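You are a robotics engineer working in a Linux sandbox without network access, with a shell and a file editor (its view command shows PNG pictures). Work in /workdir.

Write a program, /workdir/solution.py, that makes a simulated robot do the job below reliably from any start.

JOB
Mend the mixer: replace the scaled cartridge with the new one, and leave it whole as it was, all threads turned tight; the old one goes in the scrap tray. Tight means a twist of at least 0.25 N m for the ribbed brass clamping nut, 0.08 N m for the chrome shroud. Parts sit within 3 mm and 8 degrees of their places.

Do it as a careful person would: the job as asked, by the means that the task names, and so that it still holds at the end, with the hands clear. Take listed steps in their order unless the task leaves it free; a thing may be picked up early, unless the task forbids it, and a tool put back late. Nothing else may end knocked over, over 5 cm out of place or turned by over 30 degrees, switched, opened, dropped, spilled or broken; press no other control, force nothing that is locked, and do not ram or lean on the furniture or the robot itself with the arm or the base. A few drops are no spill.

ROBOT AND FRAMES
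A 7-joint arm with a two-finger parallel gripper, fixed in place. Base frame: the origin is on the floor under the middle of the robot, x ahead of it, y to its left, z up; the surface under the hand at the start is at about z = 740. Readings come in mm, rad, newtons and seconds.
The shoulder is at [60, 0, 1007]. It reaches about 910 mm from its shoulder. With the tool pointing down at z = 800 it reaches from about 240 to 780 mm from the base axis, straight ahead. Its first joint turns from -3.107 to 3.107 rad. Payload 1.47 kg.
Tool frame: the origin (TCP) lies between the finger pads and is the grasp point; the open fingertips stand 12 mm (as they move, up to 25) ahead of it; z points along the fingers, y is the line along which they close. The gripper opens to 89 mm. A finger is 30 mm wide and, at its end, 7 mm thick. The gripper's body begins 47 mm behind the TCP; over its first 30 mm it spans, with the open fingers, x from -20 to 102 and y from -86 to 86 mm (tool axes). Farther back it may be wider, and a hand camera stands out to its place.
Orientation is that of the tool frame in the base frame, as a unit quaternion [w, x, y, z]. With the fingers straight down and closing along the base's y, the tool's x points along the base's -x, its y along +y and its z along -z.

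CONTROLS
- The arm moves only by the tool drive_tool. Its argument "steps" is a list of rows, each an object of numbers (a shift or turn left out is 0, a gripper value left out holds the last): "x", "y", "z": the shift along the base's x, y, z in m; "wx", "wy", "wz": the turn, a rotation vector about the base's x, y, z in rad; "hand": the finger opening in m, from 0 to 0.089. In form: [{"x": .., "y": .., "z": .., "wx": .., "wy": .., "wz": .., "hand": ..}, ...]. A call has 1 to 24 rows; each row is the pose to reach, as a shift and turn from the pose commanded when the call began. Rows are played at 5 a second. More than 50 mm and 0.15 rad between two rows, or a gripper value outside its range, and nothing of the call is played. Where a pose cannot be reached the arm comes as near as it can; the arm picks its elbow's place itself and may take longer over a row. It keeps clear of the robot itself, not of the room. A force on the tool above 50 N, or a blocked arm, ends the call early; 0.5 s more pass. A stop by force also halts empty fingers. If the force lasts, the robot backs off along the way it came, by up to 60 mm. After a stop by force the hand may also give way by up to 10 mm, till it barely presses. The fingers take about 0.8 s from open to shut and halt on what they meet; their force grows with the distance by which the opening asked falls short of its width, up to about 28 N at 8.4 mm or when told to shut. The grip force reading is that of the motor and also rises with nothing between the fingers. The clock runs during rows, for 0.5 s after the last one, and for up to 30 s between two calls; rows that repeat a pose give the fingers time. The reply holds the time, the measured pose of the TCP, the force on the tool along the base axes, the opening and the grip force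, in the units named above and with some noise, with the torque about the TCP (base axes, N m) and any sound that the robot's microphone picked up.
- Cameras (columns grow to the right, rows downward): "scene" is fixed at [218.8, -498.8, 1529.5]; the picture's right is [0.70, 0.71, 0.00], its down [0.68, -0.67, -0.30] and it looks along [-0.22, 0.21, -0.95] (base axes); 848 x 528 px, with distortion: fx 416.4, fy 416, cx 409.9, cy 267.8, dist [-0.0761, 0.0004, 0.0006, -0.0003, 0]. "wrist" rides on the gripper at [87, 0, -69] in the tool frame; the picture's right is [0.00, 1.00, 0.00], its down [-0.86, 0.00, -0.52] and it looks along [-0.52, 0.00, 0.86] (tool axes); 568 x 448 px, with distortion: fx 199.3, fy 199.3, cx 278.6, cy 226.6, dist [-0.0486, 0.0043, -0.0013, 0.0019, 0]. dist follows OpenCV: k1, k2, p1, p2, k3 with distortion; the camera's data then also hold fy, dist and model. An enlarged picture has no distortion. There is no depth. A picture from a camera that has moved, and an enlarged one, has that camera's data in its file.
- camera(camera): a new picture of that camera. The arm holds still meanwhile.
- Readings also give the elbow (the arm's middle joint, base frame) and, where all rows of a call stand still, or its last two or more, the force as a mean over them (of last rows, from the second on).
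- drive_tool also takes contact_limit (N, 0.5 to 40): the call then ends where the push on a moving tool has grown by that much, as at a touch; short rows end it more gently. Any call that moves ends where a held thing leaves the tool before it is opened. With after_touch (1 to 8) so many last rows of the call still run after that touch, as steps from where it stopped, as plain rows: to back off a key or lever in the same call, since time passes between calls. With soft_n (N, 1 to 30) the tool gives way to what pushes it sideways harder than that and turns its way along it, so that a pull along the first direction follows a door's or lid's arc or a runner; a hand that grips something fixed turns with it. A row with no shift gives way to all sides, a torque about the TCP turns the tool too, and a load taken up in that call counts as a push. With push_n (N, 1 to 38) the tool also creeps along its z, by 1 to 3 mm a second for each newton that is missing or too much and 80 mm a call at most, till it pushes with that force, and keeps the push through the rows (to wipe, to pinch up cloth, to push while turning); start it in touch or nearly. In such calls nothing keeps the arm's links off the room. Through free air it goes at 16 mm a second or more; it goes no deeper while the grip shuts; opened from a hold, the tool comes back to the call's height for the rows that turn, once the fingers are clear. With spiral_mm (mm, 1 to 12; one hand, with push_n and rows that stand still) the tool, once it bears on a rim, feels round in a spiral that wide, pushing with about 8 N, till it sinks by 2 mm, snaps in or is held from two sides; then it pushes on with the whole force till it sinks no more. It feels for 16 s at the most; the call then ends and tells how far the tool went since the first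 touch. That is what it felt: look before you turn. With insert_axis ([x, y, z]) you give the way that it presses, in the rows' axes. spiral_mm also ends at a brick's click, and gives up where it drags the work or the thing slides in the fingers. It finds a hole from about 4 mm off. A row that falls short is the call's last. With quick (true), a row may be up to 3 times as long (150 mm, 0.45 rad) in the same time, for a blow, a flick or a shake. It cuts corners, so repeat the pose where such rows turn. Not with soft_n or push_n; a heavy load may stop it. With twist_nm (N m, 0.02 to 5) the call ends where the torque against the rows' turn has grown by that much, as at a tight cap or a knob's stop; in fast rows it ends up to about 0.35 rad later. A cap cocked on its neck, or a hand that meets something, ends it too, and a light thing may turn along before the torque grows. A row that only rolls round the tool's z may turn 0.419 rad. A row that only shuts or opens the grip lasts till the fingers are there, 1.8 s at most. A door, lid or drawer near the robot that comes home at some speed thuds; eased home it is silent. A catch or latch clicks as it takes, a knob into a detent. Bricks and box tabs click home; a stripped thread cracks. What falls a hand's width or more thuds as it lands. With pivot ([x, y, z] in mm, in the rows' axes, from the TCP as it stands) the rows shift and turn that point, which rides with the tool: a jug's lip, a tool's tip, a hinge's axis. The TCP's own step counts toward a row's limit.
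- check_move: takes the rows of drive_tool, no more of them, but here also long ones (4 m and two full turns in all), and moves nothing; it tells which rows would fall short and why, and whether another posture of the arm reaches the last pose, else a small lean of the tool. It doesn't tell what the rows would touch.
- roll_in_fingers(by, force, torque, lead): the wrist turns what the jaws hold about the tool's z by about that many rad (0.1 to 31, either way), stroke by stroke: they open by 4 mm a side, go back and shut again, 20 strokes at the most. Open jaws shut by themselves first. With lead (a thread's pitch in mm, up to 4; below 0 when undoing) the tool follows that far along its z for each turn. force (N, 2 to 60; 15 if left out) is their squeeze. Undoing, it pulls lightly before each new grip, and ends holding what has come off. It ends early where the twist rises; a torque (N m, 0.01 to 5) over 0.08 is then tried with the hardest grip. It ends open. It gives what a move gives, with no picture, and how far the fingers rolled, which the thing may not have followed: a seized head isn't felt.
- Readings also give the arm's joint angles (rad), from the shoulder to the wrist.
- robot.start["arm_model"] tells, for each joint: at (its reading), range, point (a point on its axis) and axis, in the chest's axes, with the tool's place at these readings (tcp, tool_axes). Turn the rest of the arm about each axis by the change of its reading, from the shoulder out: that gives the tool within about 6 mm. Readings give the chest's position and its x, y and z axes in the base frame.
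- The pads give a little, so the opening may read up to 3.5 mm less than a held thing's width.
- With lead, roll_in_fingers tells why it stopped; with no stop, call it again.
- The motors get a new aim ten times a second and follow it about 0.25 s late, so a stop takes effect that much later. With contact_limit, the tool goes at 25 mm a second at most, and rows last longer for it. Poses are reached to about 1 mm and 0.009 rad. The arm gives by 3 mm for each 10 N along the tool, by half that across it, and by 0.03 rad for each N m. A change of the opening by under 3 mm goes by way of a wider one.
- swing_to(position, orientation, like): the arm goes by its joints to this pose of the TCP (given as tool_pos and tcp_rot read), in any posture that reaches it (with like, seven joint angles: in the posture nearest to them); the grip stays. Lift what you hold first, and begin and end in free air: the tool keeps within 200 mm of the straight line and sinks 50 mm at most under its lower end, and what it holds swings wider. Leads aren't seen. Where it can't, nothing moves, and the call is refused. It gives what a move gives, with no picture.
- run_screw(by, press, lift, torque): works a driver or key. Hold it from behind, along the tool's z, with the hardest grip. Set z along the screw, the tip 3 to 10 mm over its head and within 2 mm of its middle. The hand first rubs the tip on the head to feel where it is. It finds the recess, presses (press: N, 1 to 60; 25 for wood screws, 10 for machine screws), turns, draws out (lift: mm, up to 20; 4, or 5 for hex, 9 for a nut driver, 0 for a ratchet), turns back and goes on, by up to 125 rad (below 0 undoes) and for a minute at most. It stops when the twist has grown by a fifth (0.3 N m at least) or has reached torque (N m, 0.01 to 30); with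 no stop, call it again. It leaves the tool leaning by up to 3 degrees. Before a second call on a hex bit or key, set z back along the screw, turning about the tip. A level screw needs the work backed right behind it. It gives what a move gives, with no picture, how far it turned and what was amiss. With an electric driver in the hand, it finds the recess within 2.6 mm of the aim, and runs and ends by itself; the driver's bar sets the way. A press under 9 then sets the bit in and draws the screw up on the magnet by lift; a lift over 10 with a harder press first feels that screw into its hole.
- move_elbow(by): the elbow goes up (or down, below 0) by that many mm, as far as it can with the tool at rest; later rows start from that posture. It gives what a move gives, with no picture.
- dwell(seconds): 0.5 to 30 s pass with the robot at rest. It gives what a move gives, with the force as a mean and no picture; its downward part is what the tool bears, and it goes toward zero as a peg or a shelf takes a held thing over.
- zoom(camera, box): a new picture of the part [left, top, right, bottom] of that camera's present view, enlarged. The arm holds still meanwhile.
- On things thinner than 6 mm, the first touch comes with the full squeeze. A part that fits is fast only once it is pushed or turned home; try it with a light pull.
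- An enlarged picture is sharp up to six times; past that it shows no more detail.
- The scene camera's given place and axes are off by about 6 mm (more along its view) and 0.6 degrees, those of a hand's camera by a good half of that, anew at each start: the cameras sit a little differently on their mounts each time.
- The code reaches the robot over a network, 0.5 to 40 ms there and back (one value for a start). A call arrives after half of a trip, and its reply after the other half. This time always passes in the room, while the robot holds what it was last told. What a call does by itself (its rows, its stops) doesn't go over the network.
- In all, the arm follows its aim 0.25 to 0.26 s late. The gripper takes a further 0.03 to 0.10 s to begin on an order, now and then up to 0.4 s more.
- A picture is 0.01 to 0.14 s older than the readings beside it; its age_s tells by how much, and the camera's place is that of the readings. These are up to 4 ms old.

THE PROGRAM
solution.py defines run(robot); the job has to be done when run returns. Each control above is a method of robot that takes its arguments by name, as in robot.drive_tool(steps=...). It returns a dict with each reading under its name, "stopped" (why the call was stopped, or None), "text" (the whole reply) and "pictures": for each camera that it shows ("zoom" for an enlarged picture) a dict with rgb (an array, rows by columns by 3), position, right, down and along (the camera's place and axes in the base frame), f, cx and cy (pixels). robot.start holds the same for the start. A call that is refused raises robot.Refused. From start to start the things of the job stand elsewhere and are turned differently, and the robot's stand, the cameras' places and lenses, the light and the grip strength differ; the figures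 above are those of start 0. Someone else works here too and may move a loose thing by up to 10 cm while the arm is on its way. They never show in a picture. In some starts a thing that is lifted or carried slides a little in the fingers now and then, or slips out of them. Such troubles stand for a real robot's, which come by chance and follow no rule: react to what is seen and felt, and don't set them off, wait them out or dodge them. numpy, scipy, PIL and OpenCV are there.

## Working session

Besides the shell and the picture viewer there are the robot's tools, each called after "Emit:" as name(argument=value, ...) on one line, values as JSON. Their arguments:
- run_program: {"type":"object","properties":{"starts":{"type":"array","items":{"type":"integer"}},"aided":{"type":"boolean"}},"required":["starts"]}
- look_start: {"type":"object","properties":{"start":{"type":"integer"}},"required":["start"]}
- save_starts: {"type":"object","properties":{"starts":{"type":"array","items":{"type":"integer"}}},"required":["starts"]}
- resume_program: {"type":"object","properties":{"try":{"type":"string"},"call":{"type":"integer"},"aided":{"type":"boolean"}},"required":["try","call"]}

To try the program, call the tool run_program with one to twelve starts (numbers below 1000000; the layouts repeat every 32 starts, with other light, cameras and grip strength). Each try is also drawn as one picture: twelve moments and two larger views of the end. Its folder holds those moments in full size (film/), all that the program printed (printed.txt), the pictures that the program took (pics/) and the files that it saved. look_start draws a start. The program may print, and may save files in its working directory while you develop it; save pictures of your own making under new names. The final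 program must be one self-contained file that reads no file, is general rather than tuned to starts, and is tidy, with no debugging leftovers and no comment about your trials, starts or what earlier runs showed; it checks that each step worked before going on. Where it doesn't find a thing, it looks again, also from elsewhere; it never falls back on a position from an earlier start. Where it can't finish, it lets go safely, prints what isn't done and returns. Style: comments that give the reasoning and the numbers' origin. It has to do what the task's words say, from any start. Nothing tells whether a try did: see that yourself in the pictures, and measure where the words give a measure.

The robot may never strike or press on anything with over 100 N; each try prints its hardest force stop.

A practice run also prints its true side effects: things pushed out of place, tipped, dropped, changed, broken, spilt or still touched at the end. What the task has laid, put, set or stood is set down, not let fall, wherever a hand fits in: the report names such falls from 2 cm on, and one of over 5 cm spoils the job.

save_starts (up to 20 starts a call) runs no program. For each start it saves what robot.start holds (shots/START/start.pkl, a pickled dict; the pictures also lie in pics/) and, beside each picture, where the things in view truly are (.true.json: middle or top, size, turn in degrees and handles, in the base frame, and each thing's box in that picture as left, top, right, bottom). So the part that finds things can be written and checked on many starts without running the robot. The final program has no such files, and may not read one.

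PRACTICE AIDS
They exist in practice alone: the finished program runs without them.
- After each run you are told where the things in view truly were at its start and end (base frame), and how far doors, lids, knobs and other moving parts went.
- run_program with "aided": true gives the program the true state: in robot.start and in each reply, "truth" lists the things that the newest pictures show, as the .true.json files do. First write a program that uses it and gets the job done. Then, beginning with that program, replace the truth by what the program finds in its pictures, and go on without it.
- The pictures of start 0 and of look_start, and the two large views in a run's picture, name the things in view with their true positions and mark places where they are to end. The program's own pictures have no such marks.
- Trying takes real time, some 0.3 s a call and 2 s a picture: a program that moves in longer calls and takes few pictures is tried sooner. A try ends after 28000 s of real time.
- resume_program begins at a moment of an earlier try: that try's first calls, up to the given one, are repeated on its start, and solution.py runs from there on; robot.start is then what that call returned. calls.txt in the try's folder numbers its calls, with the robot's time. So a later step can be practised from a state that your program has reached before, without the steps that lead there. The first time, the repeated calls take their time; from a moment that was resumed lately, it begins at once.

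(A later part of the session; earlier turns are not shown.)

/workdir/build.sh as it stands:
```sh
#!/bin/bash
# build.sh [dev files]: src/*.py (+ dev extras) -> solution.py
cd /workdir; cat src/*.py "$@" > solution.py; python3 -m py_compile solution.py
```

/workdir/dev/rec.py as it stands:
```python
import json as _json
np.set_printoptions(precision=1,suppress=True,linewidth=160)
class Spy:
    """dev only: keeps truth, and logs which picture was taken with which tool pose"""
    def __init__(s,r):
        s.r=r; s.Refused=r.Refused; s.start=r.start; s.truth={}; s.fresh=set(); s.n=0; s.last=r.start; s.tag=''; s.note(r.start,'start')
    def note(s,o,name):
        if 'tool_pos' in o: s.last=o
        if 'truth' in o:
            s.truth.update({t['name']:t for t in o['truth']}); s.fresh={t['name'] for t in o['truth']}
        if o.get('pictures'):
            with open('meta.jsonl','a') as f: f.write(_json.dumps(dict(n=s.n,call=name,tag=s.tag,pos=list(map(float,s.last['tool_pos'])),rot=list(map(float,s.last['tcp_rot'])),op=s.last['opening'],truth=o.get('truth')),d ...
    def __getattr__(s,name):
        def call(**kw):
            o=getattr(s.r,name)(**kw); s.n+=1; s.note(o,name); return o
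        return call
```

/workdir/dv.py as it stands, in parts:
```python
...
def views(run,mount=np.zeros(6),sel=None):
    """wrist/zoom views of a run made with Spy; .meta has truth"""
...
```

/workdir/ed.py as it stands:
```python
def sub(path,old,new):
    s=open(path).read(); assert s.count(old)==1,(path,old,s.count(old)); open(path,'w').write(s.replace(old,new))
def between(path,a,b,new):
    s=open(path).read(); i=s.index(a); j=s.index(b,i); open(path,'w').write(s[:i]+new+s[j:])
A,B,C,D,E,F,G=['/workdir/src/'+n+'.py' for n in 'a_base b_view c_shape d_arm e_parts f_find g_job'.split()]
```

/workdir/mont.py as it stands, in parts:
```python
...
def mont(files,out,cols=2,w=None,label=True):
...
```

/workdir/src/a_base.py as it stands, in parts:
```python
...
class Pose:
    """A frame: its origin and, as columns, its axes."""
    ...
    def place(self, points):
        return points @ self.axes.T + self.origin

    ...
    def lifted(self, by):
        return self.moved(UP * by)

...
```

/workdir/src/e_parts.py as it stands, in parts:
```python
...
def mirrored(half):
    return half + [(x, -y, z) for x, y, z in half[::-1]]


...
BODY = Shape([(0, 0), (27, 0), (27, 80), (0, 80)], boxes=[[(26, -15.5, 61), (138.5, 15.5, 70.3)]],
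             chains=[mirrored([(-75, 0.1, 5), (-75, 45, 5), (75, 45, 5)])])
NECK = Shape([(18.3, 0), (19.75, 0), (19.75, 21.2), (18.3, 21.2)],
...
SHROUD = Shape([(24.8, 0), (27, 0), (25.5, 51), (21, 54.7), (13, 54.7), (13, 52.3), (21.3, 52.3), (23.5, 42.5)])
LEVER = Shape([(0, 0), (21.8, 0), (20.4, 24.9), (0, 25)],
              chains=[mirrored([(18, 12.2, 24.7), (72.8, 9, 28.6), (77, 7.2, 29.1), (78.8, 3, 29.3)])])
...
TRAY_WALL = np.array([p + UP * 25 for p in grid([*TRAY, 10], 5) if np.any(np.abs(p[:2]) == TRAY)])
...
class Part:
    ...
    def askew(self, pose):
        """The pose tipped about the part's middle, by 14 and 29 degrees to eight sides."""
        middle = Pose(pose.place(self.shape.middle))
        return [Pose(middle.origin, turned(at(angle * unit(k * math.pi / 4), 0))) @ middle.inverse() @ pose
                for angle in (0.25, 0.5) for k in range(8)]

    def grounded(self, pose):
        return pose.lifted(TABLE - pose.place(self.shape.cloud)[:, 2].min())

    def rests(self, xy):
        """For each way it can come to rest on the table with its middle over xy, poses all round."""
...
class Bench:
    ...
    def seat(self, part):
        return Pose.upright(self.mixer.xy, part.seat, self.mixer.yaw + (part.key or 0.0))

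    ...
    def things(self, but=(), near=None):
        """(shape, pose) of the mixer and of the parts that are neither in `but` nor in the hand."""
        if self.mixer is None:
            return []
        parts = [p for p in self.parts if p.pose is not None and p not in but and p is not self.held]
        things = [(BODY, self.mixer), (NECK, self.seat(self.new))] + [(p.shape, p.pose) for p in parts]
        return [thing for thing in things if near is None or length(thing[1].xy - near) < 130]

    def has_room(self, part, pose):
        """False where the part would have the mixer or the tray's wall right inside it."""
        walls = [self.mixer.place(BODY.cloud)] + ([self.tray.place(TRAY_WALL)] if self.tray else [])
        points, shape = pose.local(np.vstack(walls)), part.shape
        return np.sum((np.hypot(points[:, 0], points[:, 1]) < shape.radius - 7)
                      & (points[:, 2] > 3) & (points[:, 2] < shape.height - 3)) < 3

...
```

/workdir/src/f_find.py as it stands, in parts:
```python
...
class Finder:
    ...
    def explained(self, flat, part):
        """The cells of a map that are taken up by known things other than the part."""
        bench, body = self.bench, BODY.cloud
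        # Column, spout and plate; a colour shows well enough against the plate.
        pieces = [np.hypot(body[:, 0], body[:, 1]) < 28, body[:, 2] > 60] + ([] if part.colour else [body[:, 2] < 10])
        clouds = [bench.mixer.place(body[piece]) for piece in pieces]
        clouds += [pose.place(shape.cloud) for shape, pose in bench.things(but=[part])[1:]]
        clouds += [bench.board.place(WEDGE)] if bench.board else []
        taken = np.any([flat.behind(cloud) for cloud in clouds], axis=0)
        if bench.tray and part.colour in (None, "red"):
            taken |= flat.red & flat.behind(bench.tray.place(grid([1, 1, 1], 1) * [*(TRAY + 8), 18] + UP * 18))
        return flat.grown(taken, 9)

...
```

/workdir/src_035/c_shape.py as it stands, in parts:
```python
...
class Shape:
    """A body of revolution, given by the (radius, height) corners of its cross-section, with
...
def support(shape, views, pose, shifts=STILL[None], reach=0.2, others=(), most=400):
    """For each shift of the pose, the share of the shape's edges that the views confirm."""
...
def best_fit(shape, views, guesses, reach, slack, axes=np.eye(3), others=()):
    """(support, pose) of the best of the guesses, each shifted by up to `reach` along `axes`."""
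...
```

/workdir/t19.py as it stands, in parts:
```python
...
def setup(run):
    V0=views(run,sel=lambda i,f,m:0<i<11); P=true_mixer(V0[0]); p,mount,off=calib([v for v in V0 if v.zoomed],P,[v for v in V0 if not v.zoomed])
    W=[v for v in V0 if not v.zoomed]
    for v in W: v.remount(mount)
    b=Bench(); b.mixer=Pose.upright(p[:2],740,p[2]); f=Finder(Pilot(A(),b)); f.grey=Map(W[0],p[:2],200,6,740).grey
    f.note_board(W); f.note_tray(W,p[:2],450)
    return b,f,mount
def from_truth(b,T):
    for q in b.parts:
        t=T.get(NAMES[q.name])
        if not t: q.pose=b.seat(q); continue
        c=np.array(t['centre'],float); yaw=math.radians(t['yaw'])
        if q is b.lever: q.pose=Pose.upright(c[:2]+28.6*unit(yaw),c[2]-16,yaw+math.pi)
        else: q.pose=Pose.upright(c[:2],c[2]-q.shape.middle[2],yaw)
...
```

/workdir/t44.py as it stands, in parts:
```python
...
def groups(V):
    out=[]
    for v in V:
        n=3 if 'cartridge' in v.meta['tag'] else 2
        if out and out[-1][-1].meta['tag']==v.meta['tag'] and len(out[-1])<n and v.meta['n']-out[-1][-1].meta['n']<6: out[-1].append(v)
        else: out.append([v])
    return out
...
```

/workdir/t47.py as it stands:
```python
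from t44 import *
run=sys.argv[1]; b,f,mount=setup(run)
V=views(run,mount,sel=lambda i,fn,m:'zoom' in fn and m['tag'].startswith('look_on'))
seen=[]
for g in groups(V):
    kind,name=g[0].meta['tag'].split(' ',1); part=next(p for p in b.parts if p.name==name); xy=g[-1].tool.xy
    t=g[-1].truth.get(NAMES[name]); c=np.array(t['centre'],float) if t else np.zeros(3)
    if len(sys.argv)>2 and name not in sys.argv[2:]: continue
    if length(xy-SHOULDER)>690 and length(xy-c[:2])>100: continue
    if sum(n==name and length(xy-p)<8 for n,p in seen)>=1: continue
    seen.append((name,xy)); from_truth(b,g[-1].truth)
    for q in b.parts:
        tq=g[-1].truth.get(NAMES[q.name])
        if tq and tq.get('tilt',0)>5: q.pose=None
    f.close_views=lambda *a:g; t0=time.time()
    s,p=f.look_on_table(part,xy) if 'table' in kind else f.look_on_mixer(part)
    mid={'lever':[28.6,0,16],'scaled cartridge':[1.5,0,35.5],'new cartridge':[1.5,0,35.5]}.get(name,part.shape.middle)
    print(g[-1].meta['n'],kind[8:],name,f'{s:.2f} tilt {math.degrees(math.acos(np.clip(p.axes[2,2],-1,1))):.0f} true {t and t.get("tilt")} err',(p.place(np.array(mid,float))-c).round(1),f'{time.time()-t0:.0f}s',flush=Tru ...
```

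```bash
cd /workdir && time python3 t47.py 035_start13 lever; grep -n "lever" runs/035_start13/printed.txt | head -50 | cut -c1-200
```

```text
40 table lever 0.39 tilt 90 true 13 err [-30.  -36.3   3.1] 15s
48 table lever 0.45 tilt 63 true 13 err [-264.3 -105.     6.1] 7s
127 table lever 0.45 tilt 84 true 13 err [-3.7 -5.1 10.5] 12s
781 table lever 0.49 tilt 90 true 13 err [-342.5 -149.9    3.2] 10s
787 table lever 0.67 tilt 161 true 13 err [ 2.7 -0.4  0.4] 5s
816 table lever 0.65 tilt 0 true 0 err [ 0.6 -0.5  0. ] 7s
843 mixer lever 0.69 tilt 0 true 3 err [-0.  -1.1  0.3] 2s
5:  27.2 #17   take_off lever True
9:  57.3 #26         DROPPED lever [ 254.7 -526.2  937. ]
10:lever: the part slipped out of the fingers (dev)
12:  60.6 #28   take_off lever False
13:  60.6 #28     find lever
16: 107.5 #45       = look_on_table lever 0.47 [ 334.6 -576.1  768.9] yaw 82.0 tilt 164.4 | err [ 1.3 -1.5  6.6] ttilt 13 dyaw -2.0 cpu 26.0
17: 146.2 #52       = look_on_table lever 0.32 [  77.7 -662.4  766.8] yaw 103.7 tilt 90.3 | err [-280.5  -95.7    8.3] ttilt 13 dyaw 19.7 cpu 17.7
26: 215.3 #75       = look_on_table lever 0.49 [ 334.5 -576.1  768.9] yaw 83.0 tilt 164.7 | err [ 1.4 -1.5  6.8] ttilt 13 dyaw -1.0 cpu 40.4
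27: 257.6 #82       = look_on_table lever 0.06 [ 458.3 -612.5  761.8] yaw 150.9 tilt 90.0 | err [ 89.9 -69.8   3.2] ttilt 13 dyaw 66.9 cpu 13.3
29: 313.2 #95       = look_on_table lever 0.45 [ -50.8 -684.4  761.8] yaw 97.1 tilt 90.0 | err [-406.2 -115.4    3.2] ttilt 13 dyaw 13.1 cpu 19.7
36: 417.1 #124      = look_on_table lever 0.42 [  25.6 -670.3  765.7] yaw -169.6 tilt 78.8 | err [-335.4 -147.8    6.3] ttilt 13 dyaw 106.4 cpu 20.8
38: 456.1 #134      = look_on_table lever 0.23 [ 325.7 -531.8  761.8] yaw -90.5 tilt 90.0 | err [  5.5 -17.1   3.2] ttilt 13 dyaw -174.5 cpu 36.8
297:1790.3 #683  put_on lever True
298:1790.3 #683    find lever
300:1809.6 #693      = look_on_table lever 0.33 [ 324.5 -593.4  761.7] yaw -175.8 tilt 90.0 | err [-40.9 -36.5   3.1] ttilt 13 dyaw 100.2 cpu 29.4
302:1875.6 #707      = look_on_table lever 0.34 [ 324.9 -593.7  761.7] yaw -176.1 tilt 90.0 | err [-40.4 -36.6   3.1] ttilt 13 dyaw 99.9 cpu 31.4
312:1955.7 #729      = look_on_table lever 0.33 [ 334.1 -570.1  769.3] yaw -90.9 tilt 180.0 | err [ -2.4 -55.7  -0.7] ttilt 13 dyaw -174.9 cpu 27.2
314:1994.7 #736      = look_on_table lever 0.07 [ 447.3 -632.3  769.3] yaw 173.2 tilt 180.0 | err [ 82.9 -85.9  -0.7] ttilt 13 dyaw 89.2 cpu 13.8
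317:2049.8 #749      = look_on_table lever 0.00 [ -56.9 -681.7  761.2] yaw 10.7 tilt 80.1 | err [-361.8 -148.9    9.7] ttilt 13 dyaw -73.3 cpu 23.6
320:2120.1 #764      = look_on_table lever 0.31 [ 304.1 -832.1  761.7] yaw -102.6 tilt 90.0 | err [ -53.7 -313.2    3.1] ttilt 13 dyaw 173.4 cpu 18.7
324:2191.4 #783      = look_on_table lever 0.00 [  13.7 -675.4  762.5] yaw -174.0 tilt 77.1 | err [-349.3 -151.     7.8] ttilt 13 dyaw 102.0 cpu 20.9
325:2227.2 #791      = look_on_table lever 0.70 [ 332.1 -575.   744.8] yaw 83.8 tilt 12.8 | err [ 0.9 -1.1  0.5] ttilt 13 dyaw -0.2 cpu 20.5
335:2290.7 #811  put_on lever False
336:2290.7 #811    find lever
337:2306.6 #818      = look_on_table lever 0.66 [ 250.7 -465.9  740. ] yaw 112.9 tilt 0.0 | err [-0.5 -0.6  0. ] ttilt 0 dyaw 1.9 cpu 15.3
345:2363.2 #839  put_on lever False
346:2363.2 #839    find lever
347:2374.2 #845      = look_on_mixer lever 0.68 [ 250.1 -615.   875.4] yaw -2.0 tilt 1.3 | err [ 0.1 -1.  -0.3] ttilt 3 dyaw -2.0 cpu 5.9
real	1m5.552s
user	1m4.393s
sys	0m1.334s
```

```bash
cd /workdir && cat t44.py | head -20; cat > t54.py <<'EOF'
from t44 import *
run='035_start13'; b,f,mount=setup(run)
V=views(run,mount,sel=lambda i,fn,m:'zoom' in fn and m['tag'].startswith('look_on_table lever'))
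ims=[]
for g in groups(V):
    n=g[-1].meta['n']
    if n in (40,71,787):
        print(n,g[-1].tool.xy); ims+=[bgr(v) for v in g]
mont(ims,'v/a.png',3)
print([g[-1].meta['n'] for g in groups(V)])
EOF
python3 t54.py
```

```text
# collect view sets (views,pose,others,kind) per part from stored aided runs
from t19 import *
import pickle
def groups(V):
    out=[]
    for v in V:
        n=3 if 'cartridge' in v.meta['tag'] else 2
        if out and out[-1][-1].meta['tag']==v.meta['tag'] and len(out[-1])<n and v.meta['n']-out[-1][-1].meta['n']<6: out[-1].append(v)
        else: out.append([v])
    return out
def collect(name,runs):
    S=[]
    for run in runs:
        b,f,mount=setup(run); part=next(p for p in b.parts if p.name==name)
        V=views(run,mount,sel=lambda i,fn,m:'zoom' in fn and m['tag'] in ('look_on_table '+name,'look_on_mixer '+name,'find '+name))
        seen=[]
        for g in groups(V):
            t=g[-1].truth.get(NAMES[name]); c=np.array(t['centre'],float)
            if len(g)<2 or length(g[-1].tool.xy-c[:2])>45 or any(length(c-s)<2 for s in seen): continue
            seen.append(c); from_truth(b,g[-1].truth); others=b.things(but=part,near=c[:2])
40 [ 336.2 -567. ]
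787 [ 358.9 -533.2]
[40, 48, 52, 70, 78, 82, 93, 95, 122, 127, 134, 691, 693, 705, 707, 726, 732, 736, 747, 749, 760, 764, 781, 787, 791, 816, 818]
```

```bash
cd /workdir && sed -i "s/n=3 if 'cartridge' in v.meta\['tag'\] else 2/n=3 if 'cartridge' in v.meta['tag'] or 'lever' in v.meta['tag'] else 2/; s/v.meta\['n'\]-out\[-1\]\[-1\].meta\['n'\]<6/v.meta['n']-out[-1][-1].meta['n']<7/; s/but=part/but=[part]/" t44.py && sed -i 's/(40,71,787)/(45,75,791)/' t54.py && python3 t54.py
```

```text
45 [ 337.6 -569.2]
75 [ 328.1 -572.8]
791 [ 359.1 -534.7]
[45, 52, 75, 82, 95, 124, 134, 693, 707, 729, 736, 749, 764, 783, 791, 818]
```

View /workdir/v/a.png

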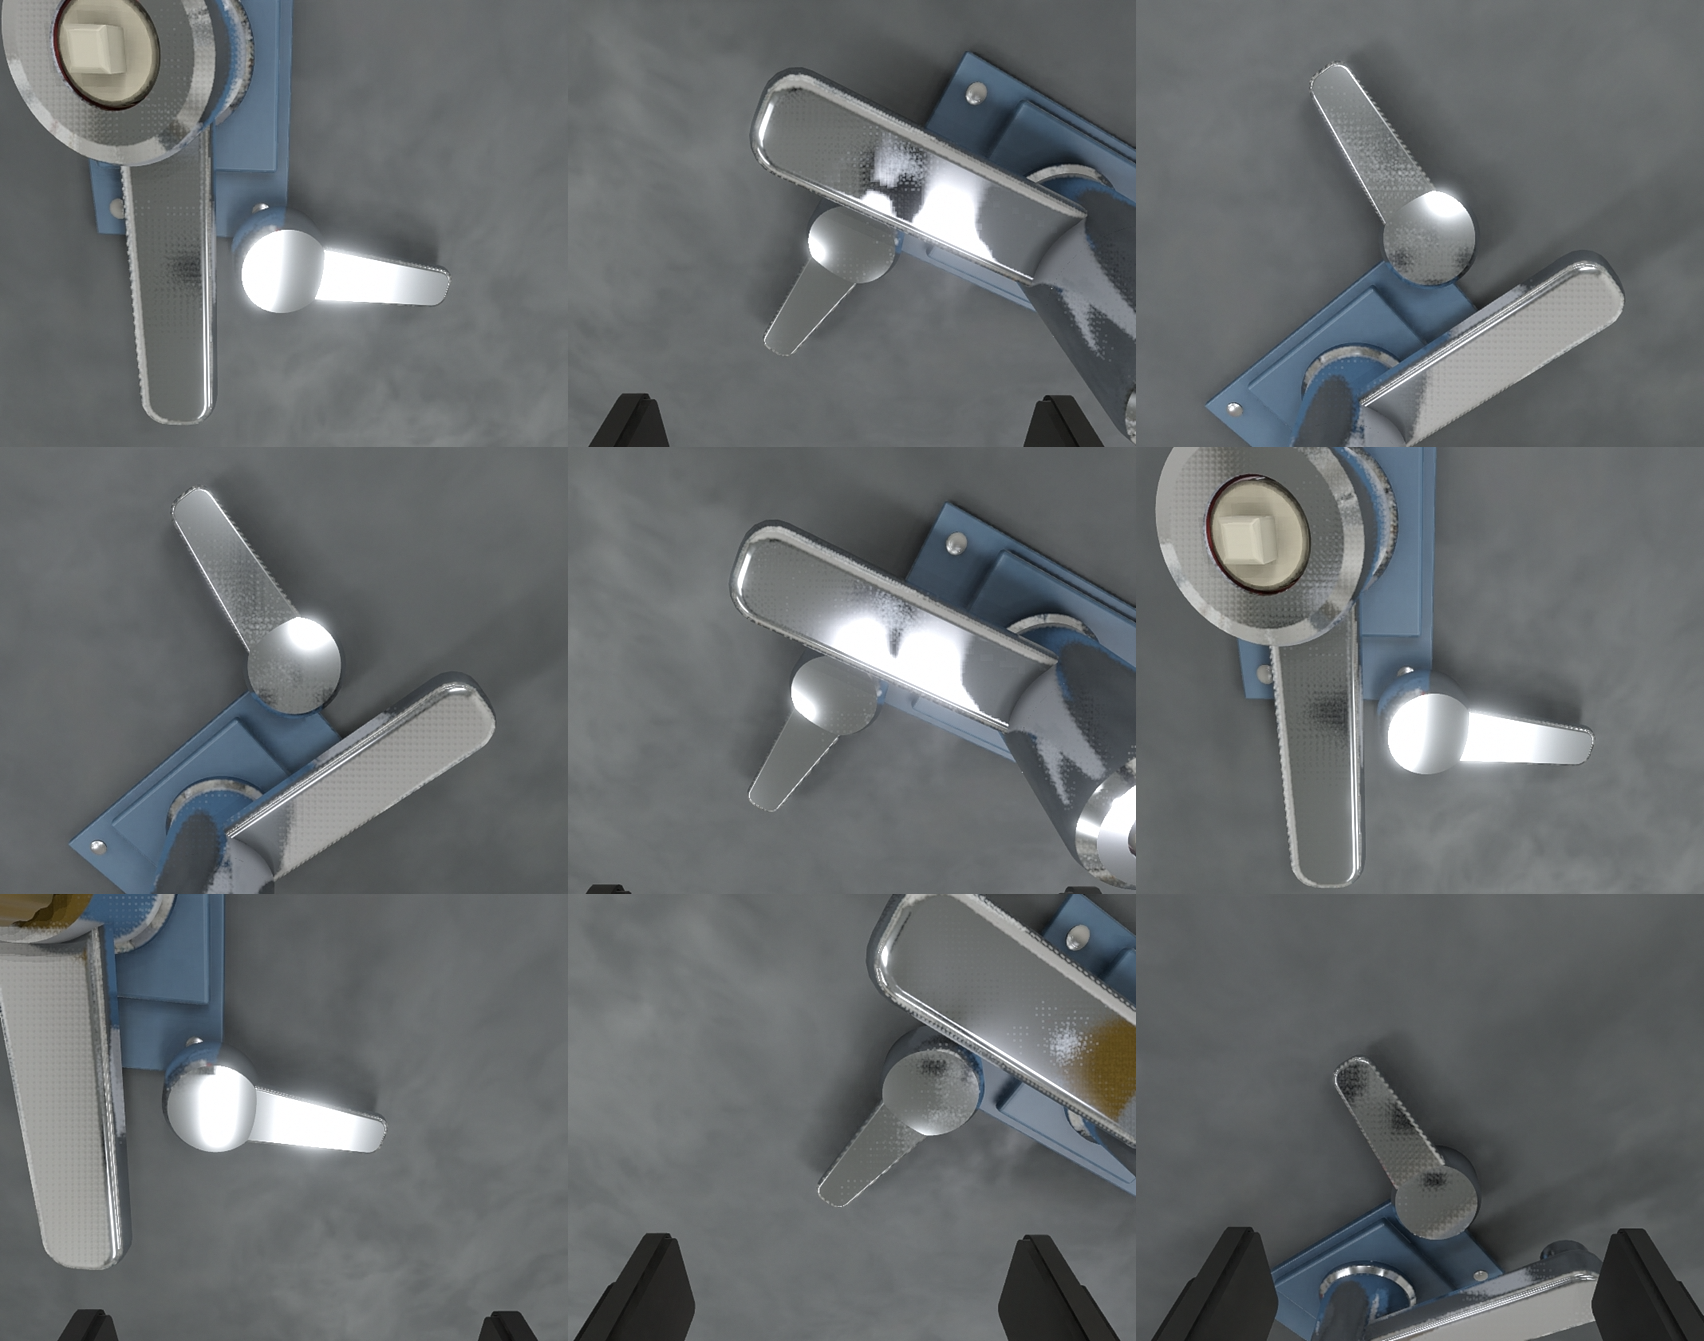

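```bash
cd /workdir && cat > t55.py <<'EOF'
from t44 import *
for run in ['035_start13','034_start1','034_start28']:
    b,f,mount=setup(run)
    V=views(run,mount,sel=lambda i,fn,m:0<i<11 and 'zoom' in fn)
    oth=[(BODY,b.mixer),(SHROUD,b.seat(b.shroud)),(LEVER,b.seat(b.lever))]
    res=[]
    for hx in np.arange(44,62,1.0):
      for z in np.arange(6,22,1.0):
        sh=Shape([(0,0),(1,0),(1,1),(0,1)],chains=[[(s*hx,-20,z),(s*hx,20,z)] for s in(1,-1)])
        res.append((support(sh,V,b.mixer,others=oth)[0],hx,z))
    print(sorted(res)[::-1][:4]); res=[]
    for hy in np.arange(26,42,1.0):
      for z in np.arange(6,22,1.0):
        sh=Shape([(0,0),(1,0),(1,1),(0,1)],chains=[[(-45,s*hy,z),(45,s*hy,z)] for s in(1,-1)])
        res.append((support(sh,V,b.mixer,others=oth)[0],hy,z))
    print(sorted(res)[::-1][:4])
ims=[bgr(v) for v in V]; mont(ims[:4],'v/a.png',2)
EOF
python3 t55.py | sed 's/np.float64//g'
```

```text
[((0.7229079781191259), (44.0), (11.0)), ((0.7083525609412006), (44.0), (12.0)), ((0.707871641497127), (45.0), (11.0)), ((0.6970360129418005), (44.0), (10.0))]
[((0.7887406257276997), (39.0), (10.0)), ((0.7799693108817999), (39.0), (11.0)), ((0.7659308943641289), (39.0), (9.0)), ((0.7347544204960158), (39.0), (8.0))]
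[((0.7133616760905942), (44.0), (12.0)), ((0.7019415389518401), (44.0), (11.0)), ((0.6989431215014861), (44.0), (13.0)), ((0.6862550443808175), (45.0), (11.0))]
[((0.6849037002602814), (41.0), (18.0)), ((0.6847044985044832), (39.0), (10.0)), ((0.6800707922249694), (41.0), (19.0)), ((0.6799655498209598), (41.0), (17.0))]
[((0.720579734086407), (44.0), (13.0)), ((0.7190788732007837), (44.0), (11.0)), ((0.7124345871505848), (44.0), (10.0)), ((0.7055775273219428), (44.0), (14.0))]
[((0.688535758569246), (39.0), (17.0)), ((0.6788481914857198), (39.0), (18.0)), ((0.6694983326091032), (39.0), (9.0)), ((0.6674179327843163), (39.0), (10.0))]
```

View /workdir/v/a.png

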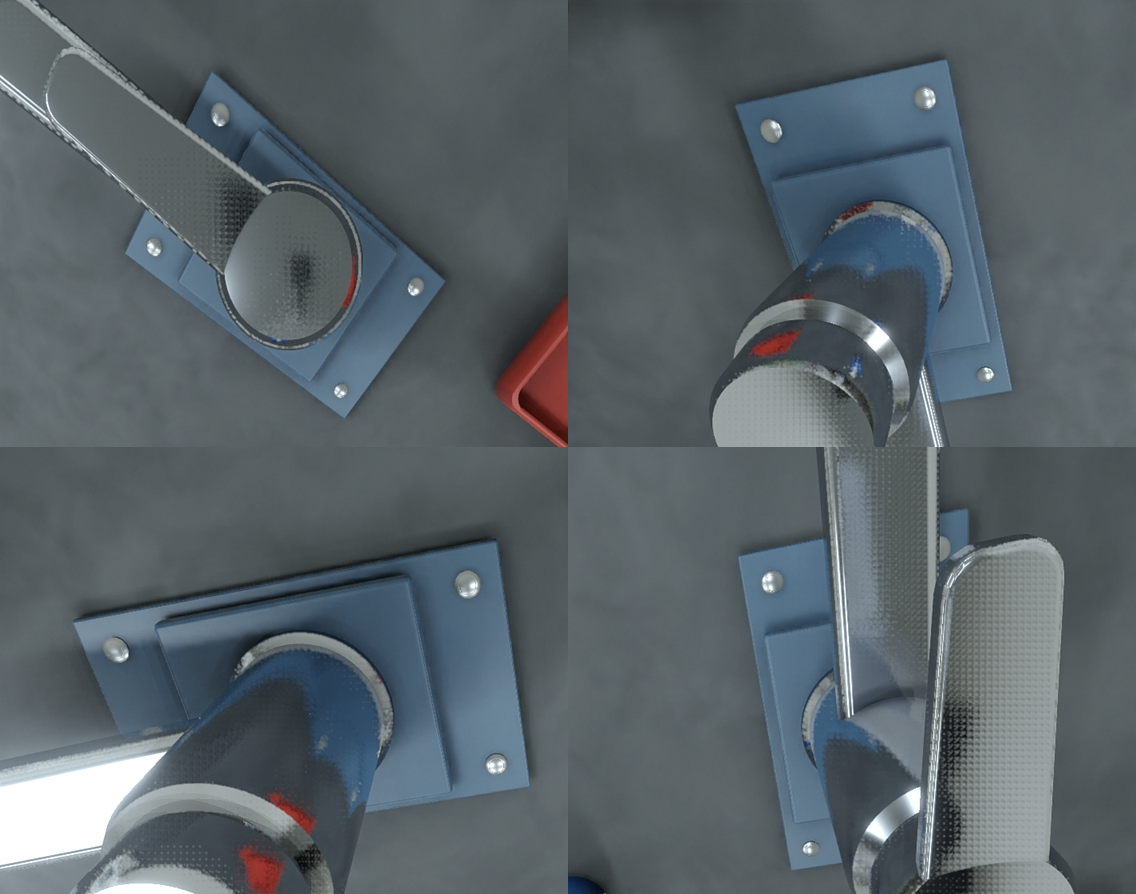

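```bash
cd /workdir && python3 - <<'EOF'
from ed import *
sub(E,'''chains=[mirrored([(-75, 0.1, 5), (-75, 45, 5), (75, 45, 5)])])''','''chains=[mirrored([(-x, 0.1, z), (-x, y, z), (x, y, z), (x, 0.1, z)]) for x, y, z in ((75, 45, 5), (44, 39, 13))])''')
EOF
cat > t56.py <<'EOF'
from t44 import *
run='035_start13'; b,f,mount=setup(run)
V=views(run,mount,sel=lambda i,fn,m:'zoom' in fn and m['tag'].startswith('look_on_table lever'))
part=b.lever; shape=part.shape
def d(fit): p=fit[1]; return f"{fit[0]:.2f} {p.origin.round(0)} yaw {math.degrees(p.yaw):.0f} tilt {math.degrees(math.acos(p.axes[2,2])):.0f}"
for g in groups(V):
    if g[-1].meta['n'] not in (45,75,791): continue
    from_truth(b,g[-1].truth); xy=g[-1].tool.xy; others=b.things(but=[part],near=xy); print(g[-1].meta['n'],xy)
    true=Pose([332.1,-575,744.8],np.eye(3))
    for poses in part.rests(xy):
        turn=0.1
        fit=best_fit(shape,g,poses,[24,24,0],[3,3,0,0,0,turn],others=others)
        f2=best_fit(shape,g,[fit[1].lifted(3)],[4,4,3],[3,3,3,0.1,0.1,turn],others=others)
        f3=best_fit(shape,g,[part.grounded(p) for p in part.askew(fit[1])],[12,12,0],[3,3,3,0.1,0.1,0.1],others=others)
        print('  ',d(fit),'|',d(f2),'|',d(f3))
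EOF
python3 t56.py
```

```text
45 [ 337.6 -569.2]
   0.53 [ 334. -572.  740.] yaw 83 tilt 0 | 0.58 [ 334. -573.  740.] yaw 83 tilt 4 | 0.62 [ 330. -574.  744.] yaw 84 tilt 13Traceback (most recent call last):
  File "/workdir/t56.py", line 15, in <module>
    print('  ',d(fit),'|',d(f2),'|',d(f3))
               ~^^^^^
  File "/workdir/t56.py", line 5, in d
    def d(fit): p=fit[1]; return f"{fit[0]:.2f} {p.origin.round(0)} yaw {math.degrees(p.yaw):.0f} tilt {math.degrees(math.acos(p.axes[2,2])):.0f}"
                                                                                                                     ~~~~~~~~~^^^^^^^^^^^^^
ValueError: math domain error
```

```bash
cd /workdir && sed -i 's/math.acos(p.axes\[2,2\])/math.acos(np.clip(p.axes[2,2],-1,1))/' t56.py && python3 t56.py
```

```text
45 [ 337.6 -569.2]
   0.53 [ 334. -572.  740.] yaw 83 tilt 0 | 0.58 [ 334. -573.  740.] yaw 83 tilt 4 | 0.62 [ 330. -574.  744.] yaw 84 tilt 13
   0.39 [ 333. -569.  769.] yaw 85 tilt 180 | 0.40 [ 333. -569.  770.] yaw 84 tilt 177 | 0.46 [ 335. -576.  769.] yaw 81 tilt 163
   0.35 [ 314. -593.  762.] yaw -174 tilt 90 | 0.44 [ 314. -593.  761.] yaw -176 tilt 90 | 0.33 [ 305. -597.  776.] yaw -174 tilt 91
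   0.28 [ 336. -592.  762.] yaw 72 tilt 90 | 0.29 [ 336. -592.  764.] yaw 72 tilt 89 | 0.31 [ 338. -582.  762.] yaw 74 tilt 77
75 [ 328.1 -572.8]
   0.51 [ 334. -573.  740.] yaw 83 tilt 0 | 0.59 [ 333. -572.  742.] yaw 83 tilt 5 | 0.68 [ 333. -575.  742.] yaw 83 tilt 11
   0.34 [ 334. -571.  769.] yaw -90 tilt 180 | 0.43 [ 333. -570.  767.] yaw -92 tilt 174 | 0.39 [ 336. -570.  771.] yaw -90 tilt 165
   0.32 [ 323. -573.  762.] yaw 90 tilt 90 | 0.38 [ 323. -573.  759.] yaw 91 tilt 93 | 0.39 [ 326. -568.  775.] yaw 94 tilt 98
   0.27 [ 346. -570.  762.] yaw 78 tilt 90 | 0.32 [ 346. -570.  763.] yaw 78 tilt 93 | 0.41 [ 345. -571.  763.] yaw 76 tilt 106
791 [ 359.1 -534.7]
   0.27 [ 336. -561.  740.] yaw 84 tilt 0 | 0.32 [ 336. -566.  740.] yaw 84 tilt 1 | 0.69 [ 332. -574.  744.] yaw 84 tilt 10
   0.25 [ 338. -562.  769.] yaw 79 tilt 180 | 0.35 [ 336. -566.  774.] yaw 79 tilt 179 | 0.45 [ 331. -575.  770.] yaw 80 tilt 166
   0.23 [ 360. -539.  762.] yaw -120 tilt 90 | 0.25 [ 359. -539.  761.] yaw -120 tilt 88 | 0.20 [ 358. -543.  770.] yaw -122 tilt 83
   0.24 [ 332. -528.  762.] yaw -96 tilt 90 | 0.22 [ 331. -527.  762.] yaw -95 tilt 91 | 0.24 [ 331. -519.  776.] yaw -97 tilt 102
```

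```bash
cd /workdir && python3 - <<'EOF'
from ed import *
sub(E,'''        """False where the part would have the mixer or the tray's wall right inside it."""
        walls = [self.mixer.place(BODY.cloud)] + ([self.tray.place(TRAY_WALL)] if self.tray else [])''','''        """False where the part would have the tray's wall, or the mixer above its plate, right inside it."""
        walls = [self.mixer.place(BODY.cloud[BODY.cloud[:, 2] > 15])]
        walls += [self.tray.place(TRAY_WALL)] if self.tray else []''')
sub(F,'[body[:, 2] < 10]','[body[:, 2] < 15]')
EOF
python3 t47.py 035_start13 lever; sed -i 's/^SEED=0/SEED=0/' dev/drop.py; ./build.sh dev/rec.py dev/log.py dev/drop.py
```

```text
45 table lever 0.62 tilt 13 true 13 err [-0.1 -0.4  0.6] 26s
52 table lever 0.32 tilt 103 true 13 err [-278.2  -94.1    7.9] 17s
75 table lever 0.57 tilt 5 true 13 err [ 1.  -0.1  1.7] 23s
134 table lever 0.17 tilt 90 true 13 err [ 4.3 -2.   3.2] 25s
783 table lever 0.46 tilt 67 true 13 err [-334.2 -148.9    8.3] 18s
791 table lever 0.67 tilt 13 true 13 err [-0.2  0.1  1.6] 14s
818 table lever 0.70 tilt 0 true 0 err [ 0.3 -0.2  0. ] 12s
845 mixer lever 0.69 tilt 1 true 3 err [ 0.1 -1.  -0.1] 4s
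```

Emit:
run_program(starts=[27,5,2], aided=true)

```text
start 27: the program ran to its end; ended at 1849 s after 669 calls; force stops 0; side effects: mx worn was dropped, not set down; mx lever was dropped, not set down; mx nut was dropped, not set down; mx dome was dropped, not set down; picture: runs/036_start27/film.png
truly, at the start (base frame, mm): new cartridge middle [509.0, 307.0, 776.0], turned -131.0 degrees; chrome mixer lever middle [615.0, 330.0, 891.0], turned -90.0 degrees; chrome shroud middle [615.0, 300.0, 847.0], turned -90.0 degrees; scrap top [704.0, 153.0, 744.0], turned 179.0 degrees
truly, at the end (base frame, mm): new cartridge middle [496.0, 296.0, 776.0], turned -138.0 degrees; white slip washer middle [492.0, 396.0, 742.0], turned -32.0 degrees; red stop ring middle [493.0, 226.0, 743.0], turned 146.0 degrees; chrome mixer lever middle [559.0, 257.0, 757.0], turned 106.0 degrees; ribbed brass clamping nut middle [533.0, 320.0, 763.0], turned -156.0 degrees; chrome shroud middle [745.0, 170.0, 771.0], turned -86.0 degrees; scaled cartridge middle [583.0, 141.0, 776.0], turned -138.0 degrees; scrap top [724.0, 154.0, 744.0], turned -180.0 degrees; scrap tray middle [724.0, 154.0, 757.0], turned -180.0 degrees
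aled cartridge False
1712.0 #614    find scaled cartridge
1715.1 #617        swing [-0.19, 0.34, 0.5, 1.96, -0.2, 0.88, -1.86] -> [0.09, 0.31, 0.19, 1.97, -0.06, 0.87, -1.96] moved 0.5 
1724.3 #621      = look_on_table scaled cartridge 0.70 [565.  139.5 740. ] yaw 132.4 tilt 0.0 | err [-0.   0.6 -0.5] ttilt 0 dyaw 0.4 cpu 9.4
1738.1 #623    = find_tray [721.9 152.2] true [722.0, 153.0, 744.0] cpu 0.5
1747.5 #628    = pick op 23.7 tool [565.1 139.3 800.7] tilt 0 roll -0.03 cpu 0.4
1754.2 #631    = find_tray [722.9 153.2] true [722.0, 153.0, 744.0] cpu 0.4
1754.2 #632    = look_in_hand 0.59 grip [ 0.3 -0.1 58.5] [654.3 136.3 902.8] yaw 128.3 tilt 0.6 | err [0.  0.4 1.3] ttilt 1 dyaw -1.7 cpu 0.7
1762.1 #634      feel [ -0.3  -0.6 -70.8] -> True went [ -1.2  -1.3 -30.7] F [-0.2  0.5  0.3]
scaled cartridge: the scaled cartridge did not touch down where it should
1762.1 #634  free_hand 
1766.6 #636    park 
1777.2 #639        feel [ -0.  -0. -22.] -> True went [  1.4  -0.2 -11.1] F [-0.5 -0.2 -0.9]
1779.9 #641      = set_down [584.5 140.4 798.5] tilt 0 J [0.02, 0.39, 0.26, 1.89, -0.13, 0.88, -1.48] cpu 0.1
1781.0 #642  scrap scaled cartridge False
1781.0 #642    find scaled cartridge
1792.1 #648      = look_on_table scaled cartridge 0.63 [586.  141.3 740. ] yaw -137.0 tilt 0.0 | err [-0.1  0.3 -0.5] ttilt 0 dyaw 1.0 cpu 10.3
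1806.7 #650    = find_tray [723.9 154.2] true [724.0, 154.0, 744.0] cpu 0.5
1815.0 #654    = pick op 23.7 tool [586.  140.9 801.3] tilt 0 roll 0.02 cpu 0.3
1821.6 #657    = find_tray [724.9 155.2] true [724.0, 154.0, 744.0] cpu 0.5
1821.6 #658    = look_in_hand 0.54 grip [ 0.1 -0.1 59.8] [655.9 137.7 900.8] yaw -141.4 tilt 0.1 | err [-0.3 -0.2  1.3] ttilt 0 dyaw -1.4 cpu 0.6
1829.2 #660      feel [  0.3  -0.  -71.8] -> True went [  1.1   0.5 -29.7] F [0.7 0.8 0.4]
scaled cartridge: the scaled cartridge did not touch down where it should
1829.2 #660  free_hand 
1833.4 #662    park 
1844.1 #665        feel [ -0.  -0. -22.] -> True went [ 0.7  0.1 -9.9] F [-0.6 -0.2  0.3]
1846.8 #667      = set_down [584.3 140.4 799.8] tilt 0 J [0.47, 0.38, -0.23, 1.9, 0.11, 0.87, 1.5] cpu 0.1
1847.9 #668  GAVE UP scaled cartridge it did not work in fourteen goes
1847.9 #668  free_hand 
Stopped: it did not work in fourteen goes. Not done: put the scaled cartridge in the scrap tray; fit the new cartridge; fit the slip washer; fit the clamping nut; fit the stop ring; fit the shroud; fit the lever; check that the scaled cartridge is in the tray.
1849.0 #669  end

start 5: the program ran to its end; ended at 4391 s after 1430 calls; force stops 0; side effects: mx lever was dropped, not set down; mx dome was dropped, not set down; mx worn was dropped, not set down; mx nut was dropped, not set down; picture: runs/036_start5/film.png
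truly, at the start (base frame, mm): new cartridge middle [452.0, 411.0, 776.0], turned 107.0 degrees; chrome mixer lever middle [565.0, 479.0, 891.0], turned -90.0 degrees; chrome shroud middle [565.0, 450.0, 847.0], turned -90.0 degrees; scrap top [603.0, 209.0, 744.0], turned -127.0 degrees
truly, at the end (base frame, mm): new cartridge middle [564.0, 450.0, 856.0], turned -92.0 degrees; red stop ring middle [565.0, 450.0, 866.0], turned -113.0 degrees; chrome mixer lever middle [291.0, 546.0, 757.0], turned -26.0 degrees; chrome shroud middle [565.0, 450.0, 847.0], turned 63.0 degrees; scaled cartridge middle [588.0, 195.0, 780.0], turned 11.0 degrees; scrap top [588.0, 198.0, 744.0], turned -131.0 degrees; scrap tray middle [588.0, 198.0, 757.0], turned -131.0 degrees
-0.12, 1.14, 2.1] moved 0.2 
4216.6 #1373     swing [0.39, -0.42, -0.58, 2.35, -0.25, 1.17, 0.22] -> [0.12, -0.37, -0.36, 2.35, -0.14, 1.14, 0.12] moved 0.4 
4221.1 #1375     = candidates [array([846.,  64.]), array([482., 292.])] cpu 6.8
4229.1 #1376       swing [0.45, -0.44, -0.64, 2.35, -0.28, 1.17, -1.76] -> [0.2, -0.39, -0.43, 2.35, -0.17, 1.15, -1.85] moved 0.5 
4238.6 #1381       swing [0.29, 1.08, -0.52, 0.77, 0.46, 1.37, -0.15] -> [0.18, 1.04, -0.24, 0.78, 0.2, 1.34, -0.07] moved 0.7 
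4243.2 #1383     = look_on_table lever 0.06 [871.1  65.8 740. ] yaw 73.8 tilt 0.0 | err [ 588.  -452.7   -1. ] ttilt 90 dyaw -80.2 cpu 10.0
4254.1 #1384       swing [0.28, 1.07, -0.49, 0.77, 0.43, 1.37, 1.86] -> [0.15, 1.04, -0.16, 0.77, 0.14, 1.34, 1.96] moved 0.2 
4267.1 #1390     = look_on_table lever 0.25 [486.5 304.2 745.8] yaw 65.4 tilt 2.1 | err [ 206.8 -215.8    5.2] ttilt 90 dyaw -88.6 cpu 19.1
4287.0 #1391     swing [0.13, 0.31, 0.51, 2.01, -0.2, 0.87, -1.86] -> [0.42, 0.28, 0.2, 2.01, -0.08, 0.86, -1.95] moved 0.4 
4299.4 #1397     = candidates [] cpu 4.2
4299.4 #1397 GAVE UP lever the lever was not found
4299.4 #1397 scrap scaled cartridge True
4299.4 #1397   find scaled cartridge
4304.7 #1398       swing [0.49, 0.55, -0.68, 1.38, 0.35, 1.33, 1.8] -> [0.3, 0.5, -0.4, 1.38, 0.2, 1.31, 1.88] moved 0.2 
4317.5 #1404     = look_on_table scaled cartridge 0.69 [483.5 301.5 740. ] yaw -64.3 tilt 0.0 | err [ 0.2  0.1 -0.5] ttilt 0 dyaw -0.3 cpu 8.2
4326.5 #1405     swing [0.2, 0.37, 0.46, 1.92, -0.21, 0.89, -1.86] -> [0.48, 0.34, 0.16, 1.92, -0.07, 0.88, -1.96] moved 0.8 
4331.7 #1407   = find_tray [586.7 199.1] true [588.0, 198.0, 744.0] cpu 0.5
4341.4 #1412   = pick op 23.4 tool [483.6 301.3 800.9] tilt 0 roll -0.02 cpu 0.3
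4348.4 #1415   = find_tray [587.7 197.1] true [588.0, 198.0, 744.0] cpu 0.5
4348.4 #1416   = look_in_hand 0.63 grip [ 0.3  0.  59.1] [521.  175.4 902.8] yaw -77.8 tilt 0.6 | err [ 0.  -0.2  2.3] ttilt 1 dyaw 0.2 cpu 0.7
4357.7 #1419     feel [ -0.  -0. -22.] -> True went [ 0.3 -0.5 -9.9] F [-0.3 -0.1 -0.4]
4360.4 #1421   = set_down [587.6 197.1 803.2] tilt 0 J [0.47, 0.43, -0.12, 1.81, 0.07, 0.91, -0.04] cpu 0.1
4360.4 #1421 scrap scaled cartridge False
4360.4 #1421   find scaled cartridge
4374.4 #1427     = look_on_table scaled cartridge 0.71 [587.8 196.4 743.9] yaw -78.0 tilt 0.4 | err [ 0.3 -0.1 -0.6] ttilt 0 dyaw 1.0 cpu 9.8
4388.5 #1429   = find_tray [585.7 198.1] true [588.0, 198.0, 744.0] cpu 0.5
The mixer is mended.
4391.1 #1430 end

start 2: the program ran to its end; ended at 2144 s after 871 calls; force stops 0; side effects: mx dome is still touched; mx nut was dropped, not set down; mx lever was dropped, not set down; mx new was dropped, not set down; mx dome was dropped, not set down; picture: runs/036_start2/film.png
truly, at the start (base frame, mm): new cartridge middle [274.0, -606.0, 776.0], turned -1.0 degrees; chrome mixer lever middle [379.0, -515.0, 891.0], turned -180.0 degrees; chrome shroud middle [350.0, -515.0, 847.0], turned 180.0 degrees; scrap top [57.0, -535.0, 744.0], turned 175.0 degrees; scrap tray middle [57.0, -535.0, 757.0], turned 175.0 degrees
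truly, at the end (base frame, mm): new cartridge middle [350.0, -514.0, 856.0], turned 179.0 degrees; red stop ring middle [350.0, -516.0, 862.0], turned 171.0 degrees; chrome mixer lever middle [373.0, -436.0, 756.0], turned -169.0 degrees; ribbed brass clamping nut middle [386.0, -233.0, 764.0], turned -85.0 degrees; chrome shroud middle [350.0, -515.0, 847.0], turned -69.0 degrees; scaled cartridge middle [56.0, -535.0, 780.0], turned 151.0 degrees; scrap top [57.0, -535.0, 744.0], turned 175.0 degrees; scrap tray middle [57.0, -535.0, 757.0], turned 175.0 degrees; leaflet middle [622.0, -788.0, 873.0], turned -164.0 degrees
eir way to the lever
2138.1 #869  free_hand 
2143.6 #871    feel SHORT [ 0.   0.  79.6] went [ 1.6 -3.9 80.9] | clock: 2143.6 / tool_pos: [355.4, -438.9, 851.9] / tcp_rot: [0.016, 0.98, 0.096, -0.173] / ft_force: [2.7, 3.2, -3.0] / mean force: [2.41, 3.35, -2.45] / ft_torque: [0.14, 0.02, 0.15] / opening: 72.2 / finger_force: 0.2 / joint angles: [-1.066, 0.464, 0.241, 1.768, -0.445, 1.15, -0.805] / elbow: [156.1, -150.2, 1244.
2143.6 #871  put_on lever False
2143.6 #871    find lever
Traceback (most recent call last):
  File "solution.py", line 1887, in run
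    try: main(M[0])
         ~~~~^^^^^^
  File "solution.py", line 1915, in main
    m.mend()
    ~~~~~~^^
  File "solution.py", line 1780, in mend
    self.see_through(*steps[0][1:])
    ~~~~~~~~~~~~~~~~^^^^^^^^^^^^^^^
  File "solution.py", line 1910, in see
    try: st(s,step,part)
         ~~^^^^^^^^^^^^^
  File "solution.py", line 1762, in see_through
    if step(part, attempt == 0):
       ~~~~^^^^^^^^^^^^^^^^^^^^
  File "solution.py", line 1826, in g
    try: r=f(self,*a,**k)
           ~^^^^^^^^^^^^^
  File "solution.py", line 1706, in put_on
    self.finder.find(part)
    ~~~~~~~~~~~~~~~~^^^^^^
  File "solution.py", line 1826, in g
    try: r=f(self,*a,**k)
           ~^^^^^^^^^^^^^
  File "solution.py", line 1287, in find
    for score, pose in self.looks(part):
                       ~~~~~~~~~~^^^^^^
  File "solution.py", line 1270, in looks
    yield self.look_on_table(part, last[:2])
          ~~~~~~~~~~~~~~~~~~^^^^^^^^^^^^^^^^
  File "solution.py", line 1826, in g
    try: r=f(self,*a,**k)
           ~^^^^^^^^^^^^^
  File "solution.py", line 1208, in look_on_table
    views = self.close_views(part, at(xy, TABLE + min(shape.middle[2], 25)), shape.size + 22)
  File "solution.py", line 1203, in close_views
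    for _ in self.pilot.round_about(middle[:2], max(top + 38, 860), turns)]
             ~~~~~~~~~~~~~~~~~~~~~~^^^^^^^^^^^^^^^^^^^^^^^^^^^^^^^^^^^^^^^
  File "solution.py", line 1032, in round_about
    self.go(self.lookout(xy, z, outward(xy) + turn), None if self.bench.held else 89)
    ~~~~~~~^^^^^^^^^^^^^^^^^^^^^^^^^^^^^^^^^^^^^^^^^^^^^^^^^^^^^^^^^^^^^^^^^^^^^^^^^^
  File "solution.py", line 979, in go
    self.travel(goal, opening)
    ~~~~~~~~~~~^^^^^^^^^^^^^^^
  File "solution.py", line 1007, in travel
    self.arm.move(corner, opening, **pace)
    ~~~~~~~~~~~~~^^^^^^^^^^^^^^^^^^^^^^^^^
TypeError: main.<locals>.move() got an unexpected keyword argument 'contact_limit'
2143.6 #871  end
```

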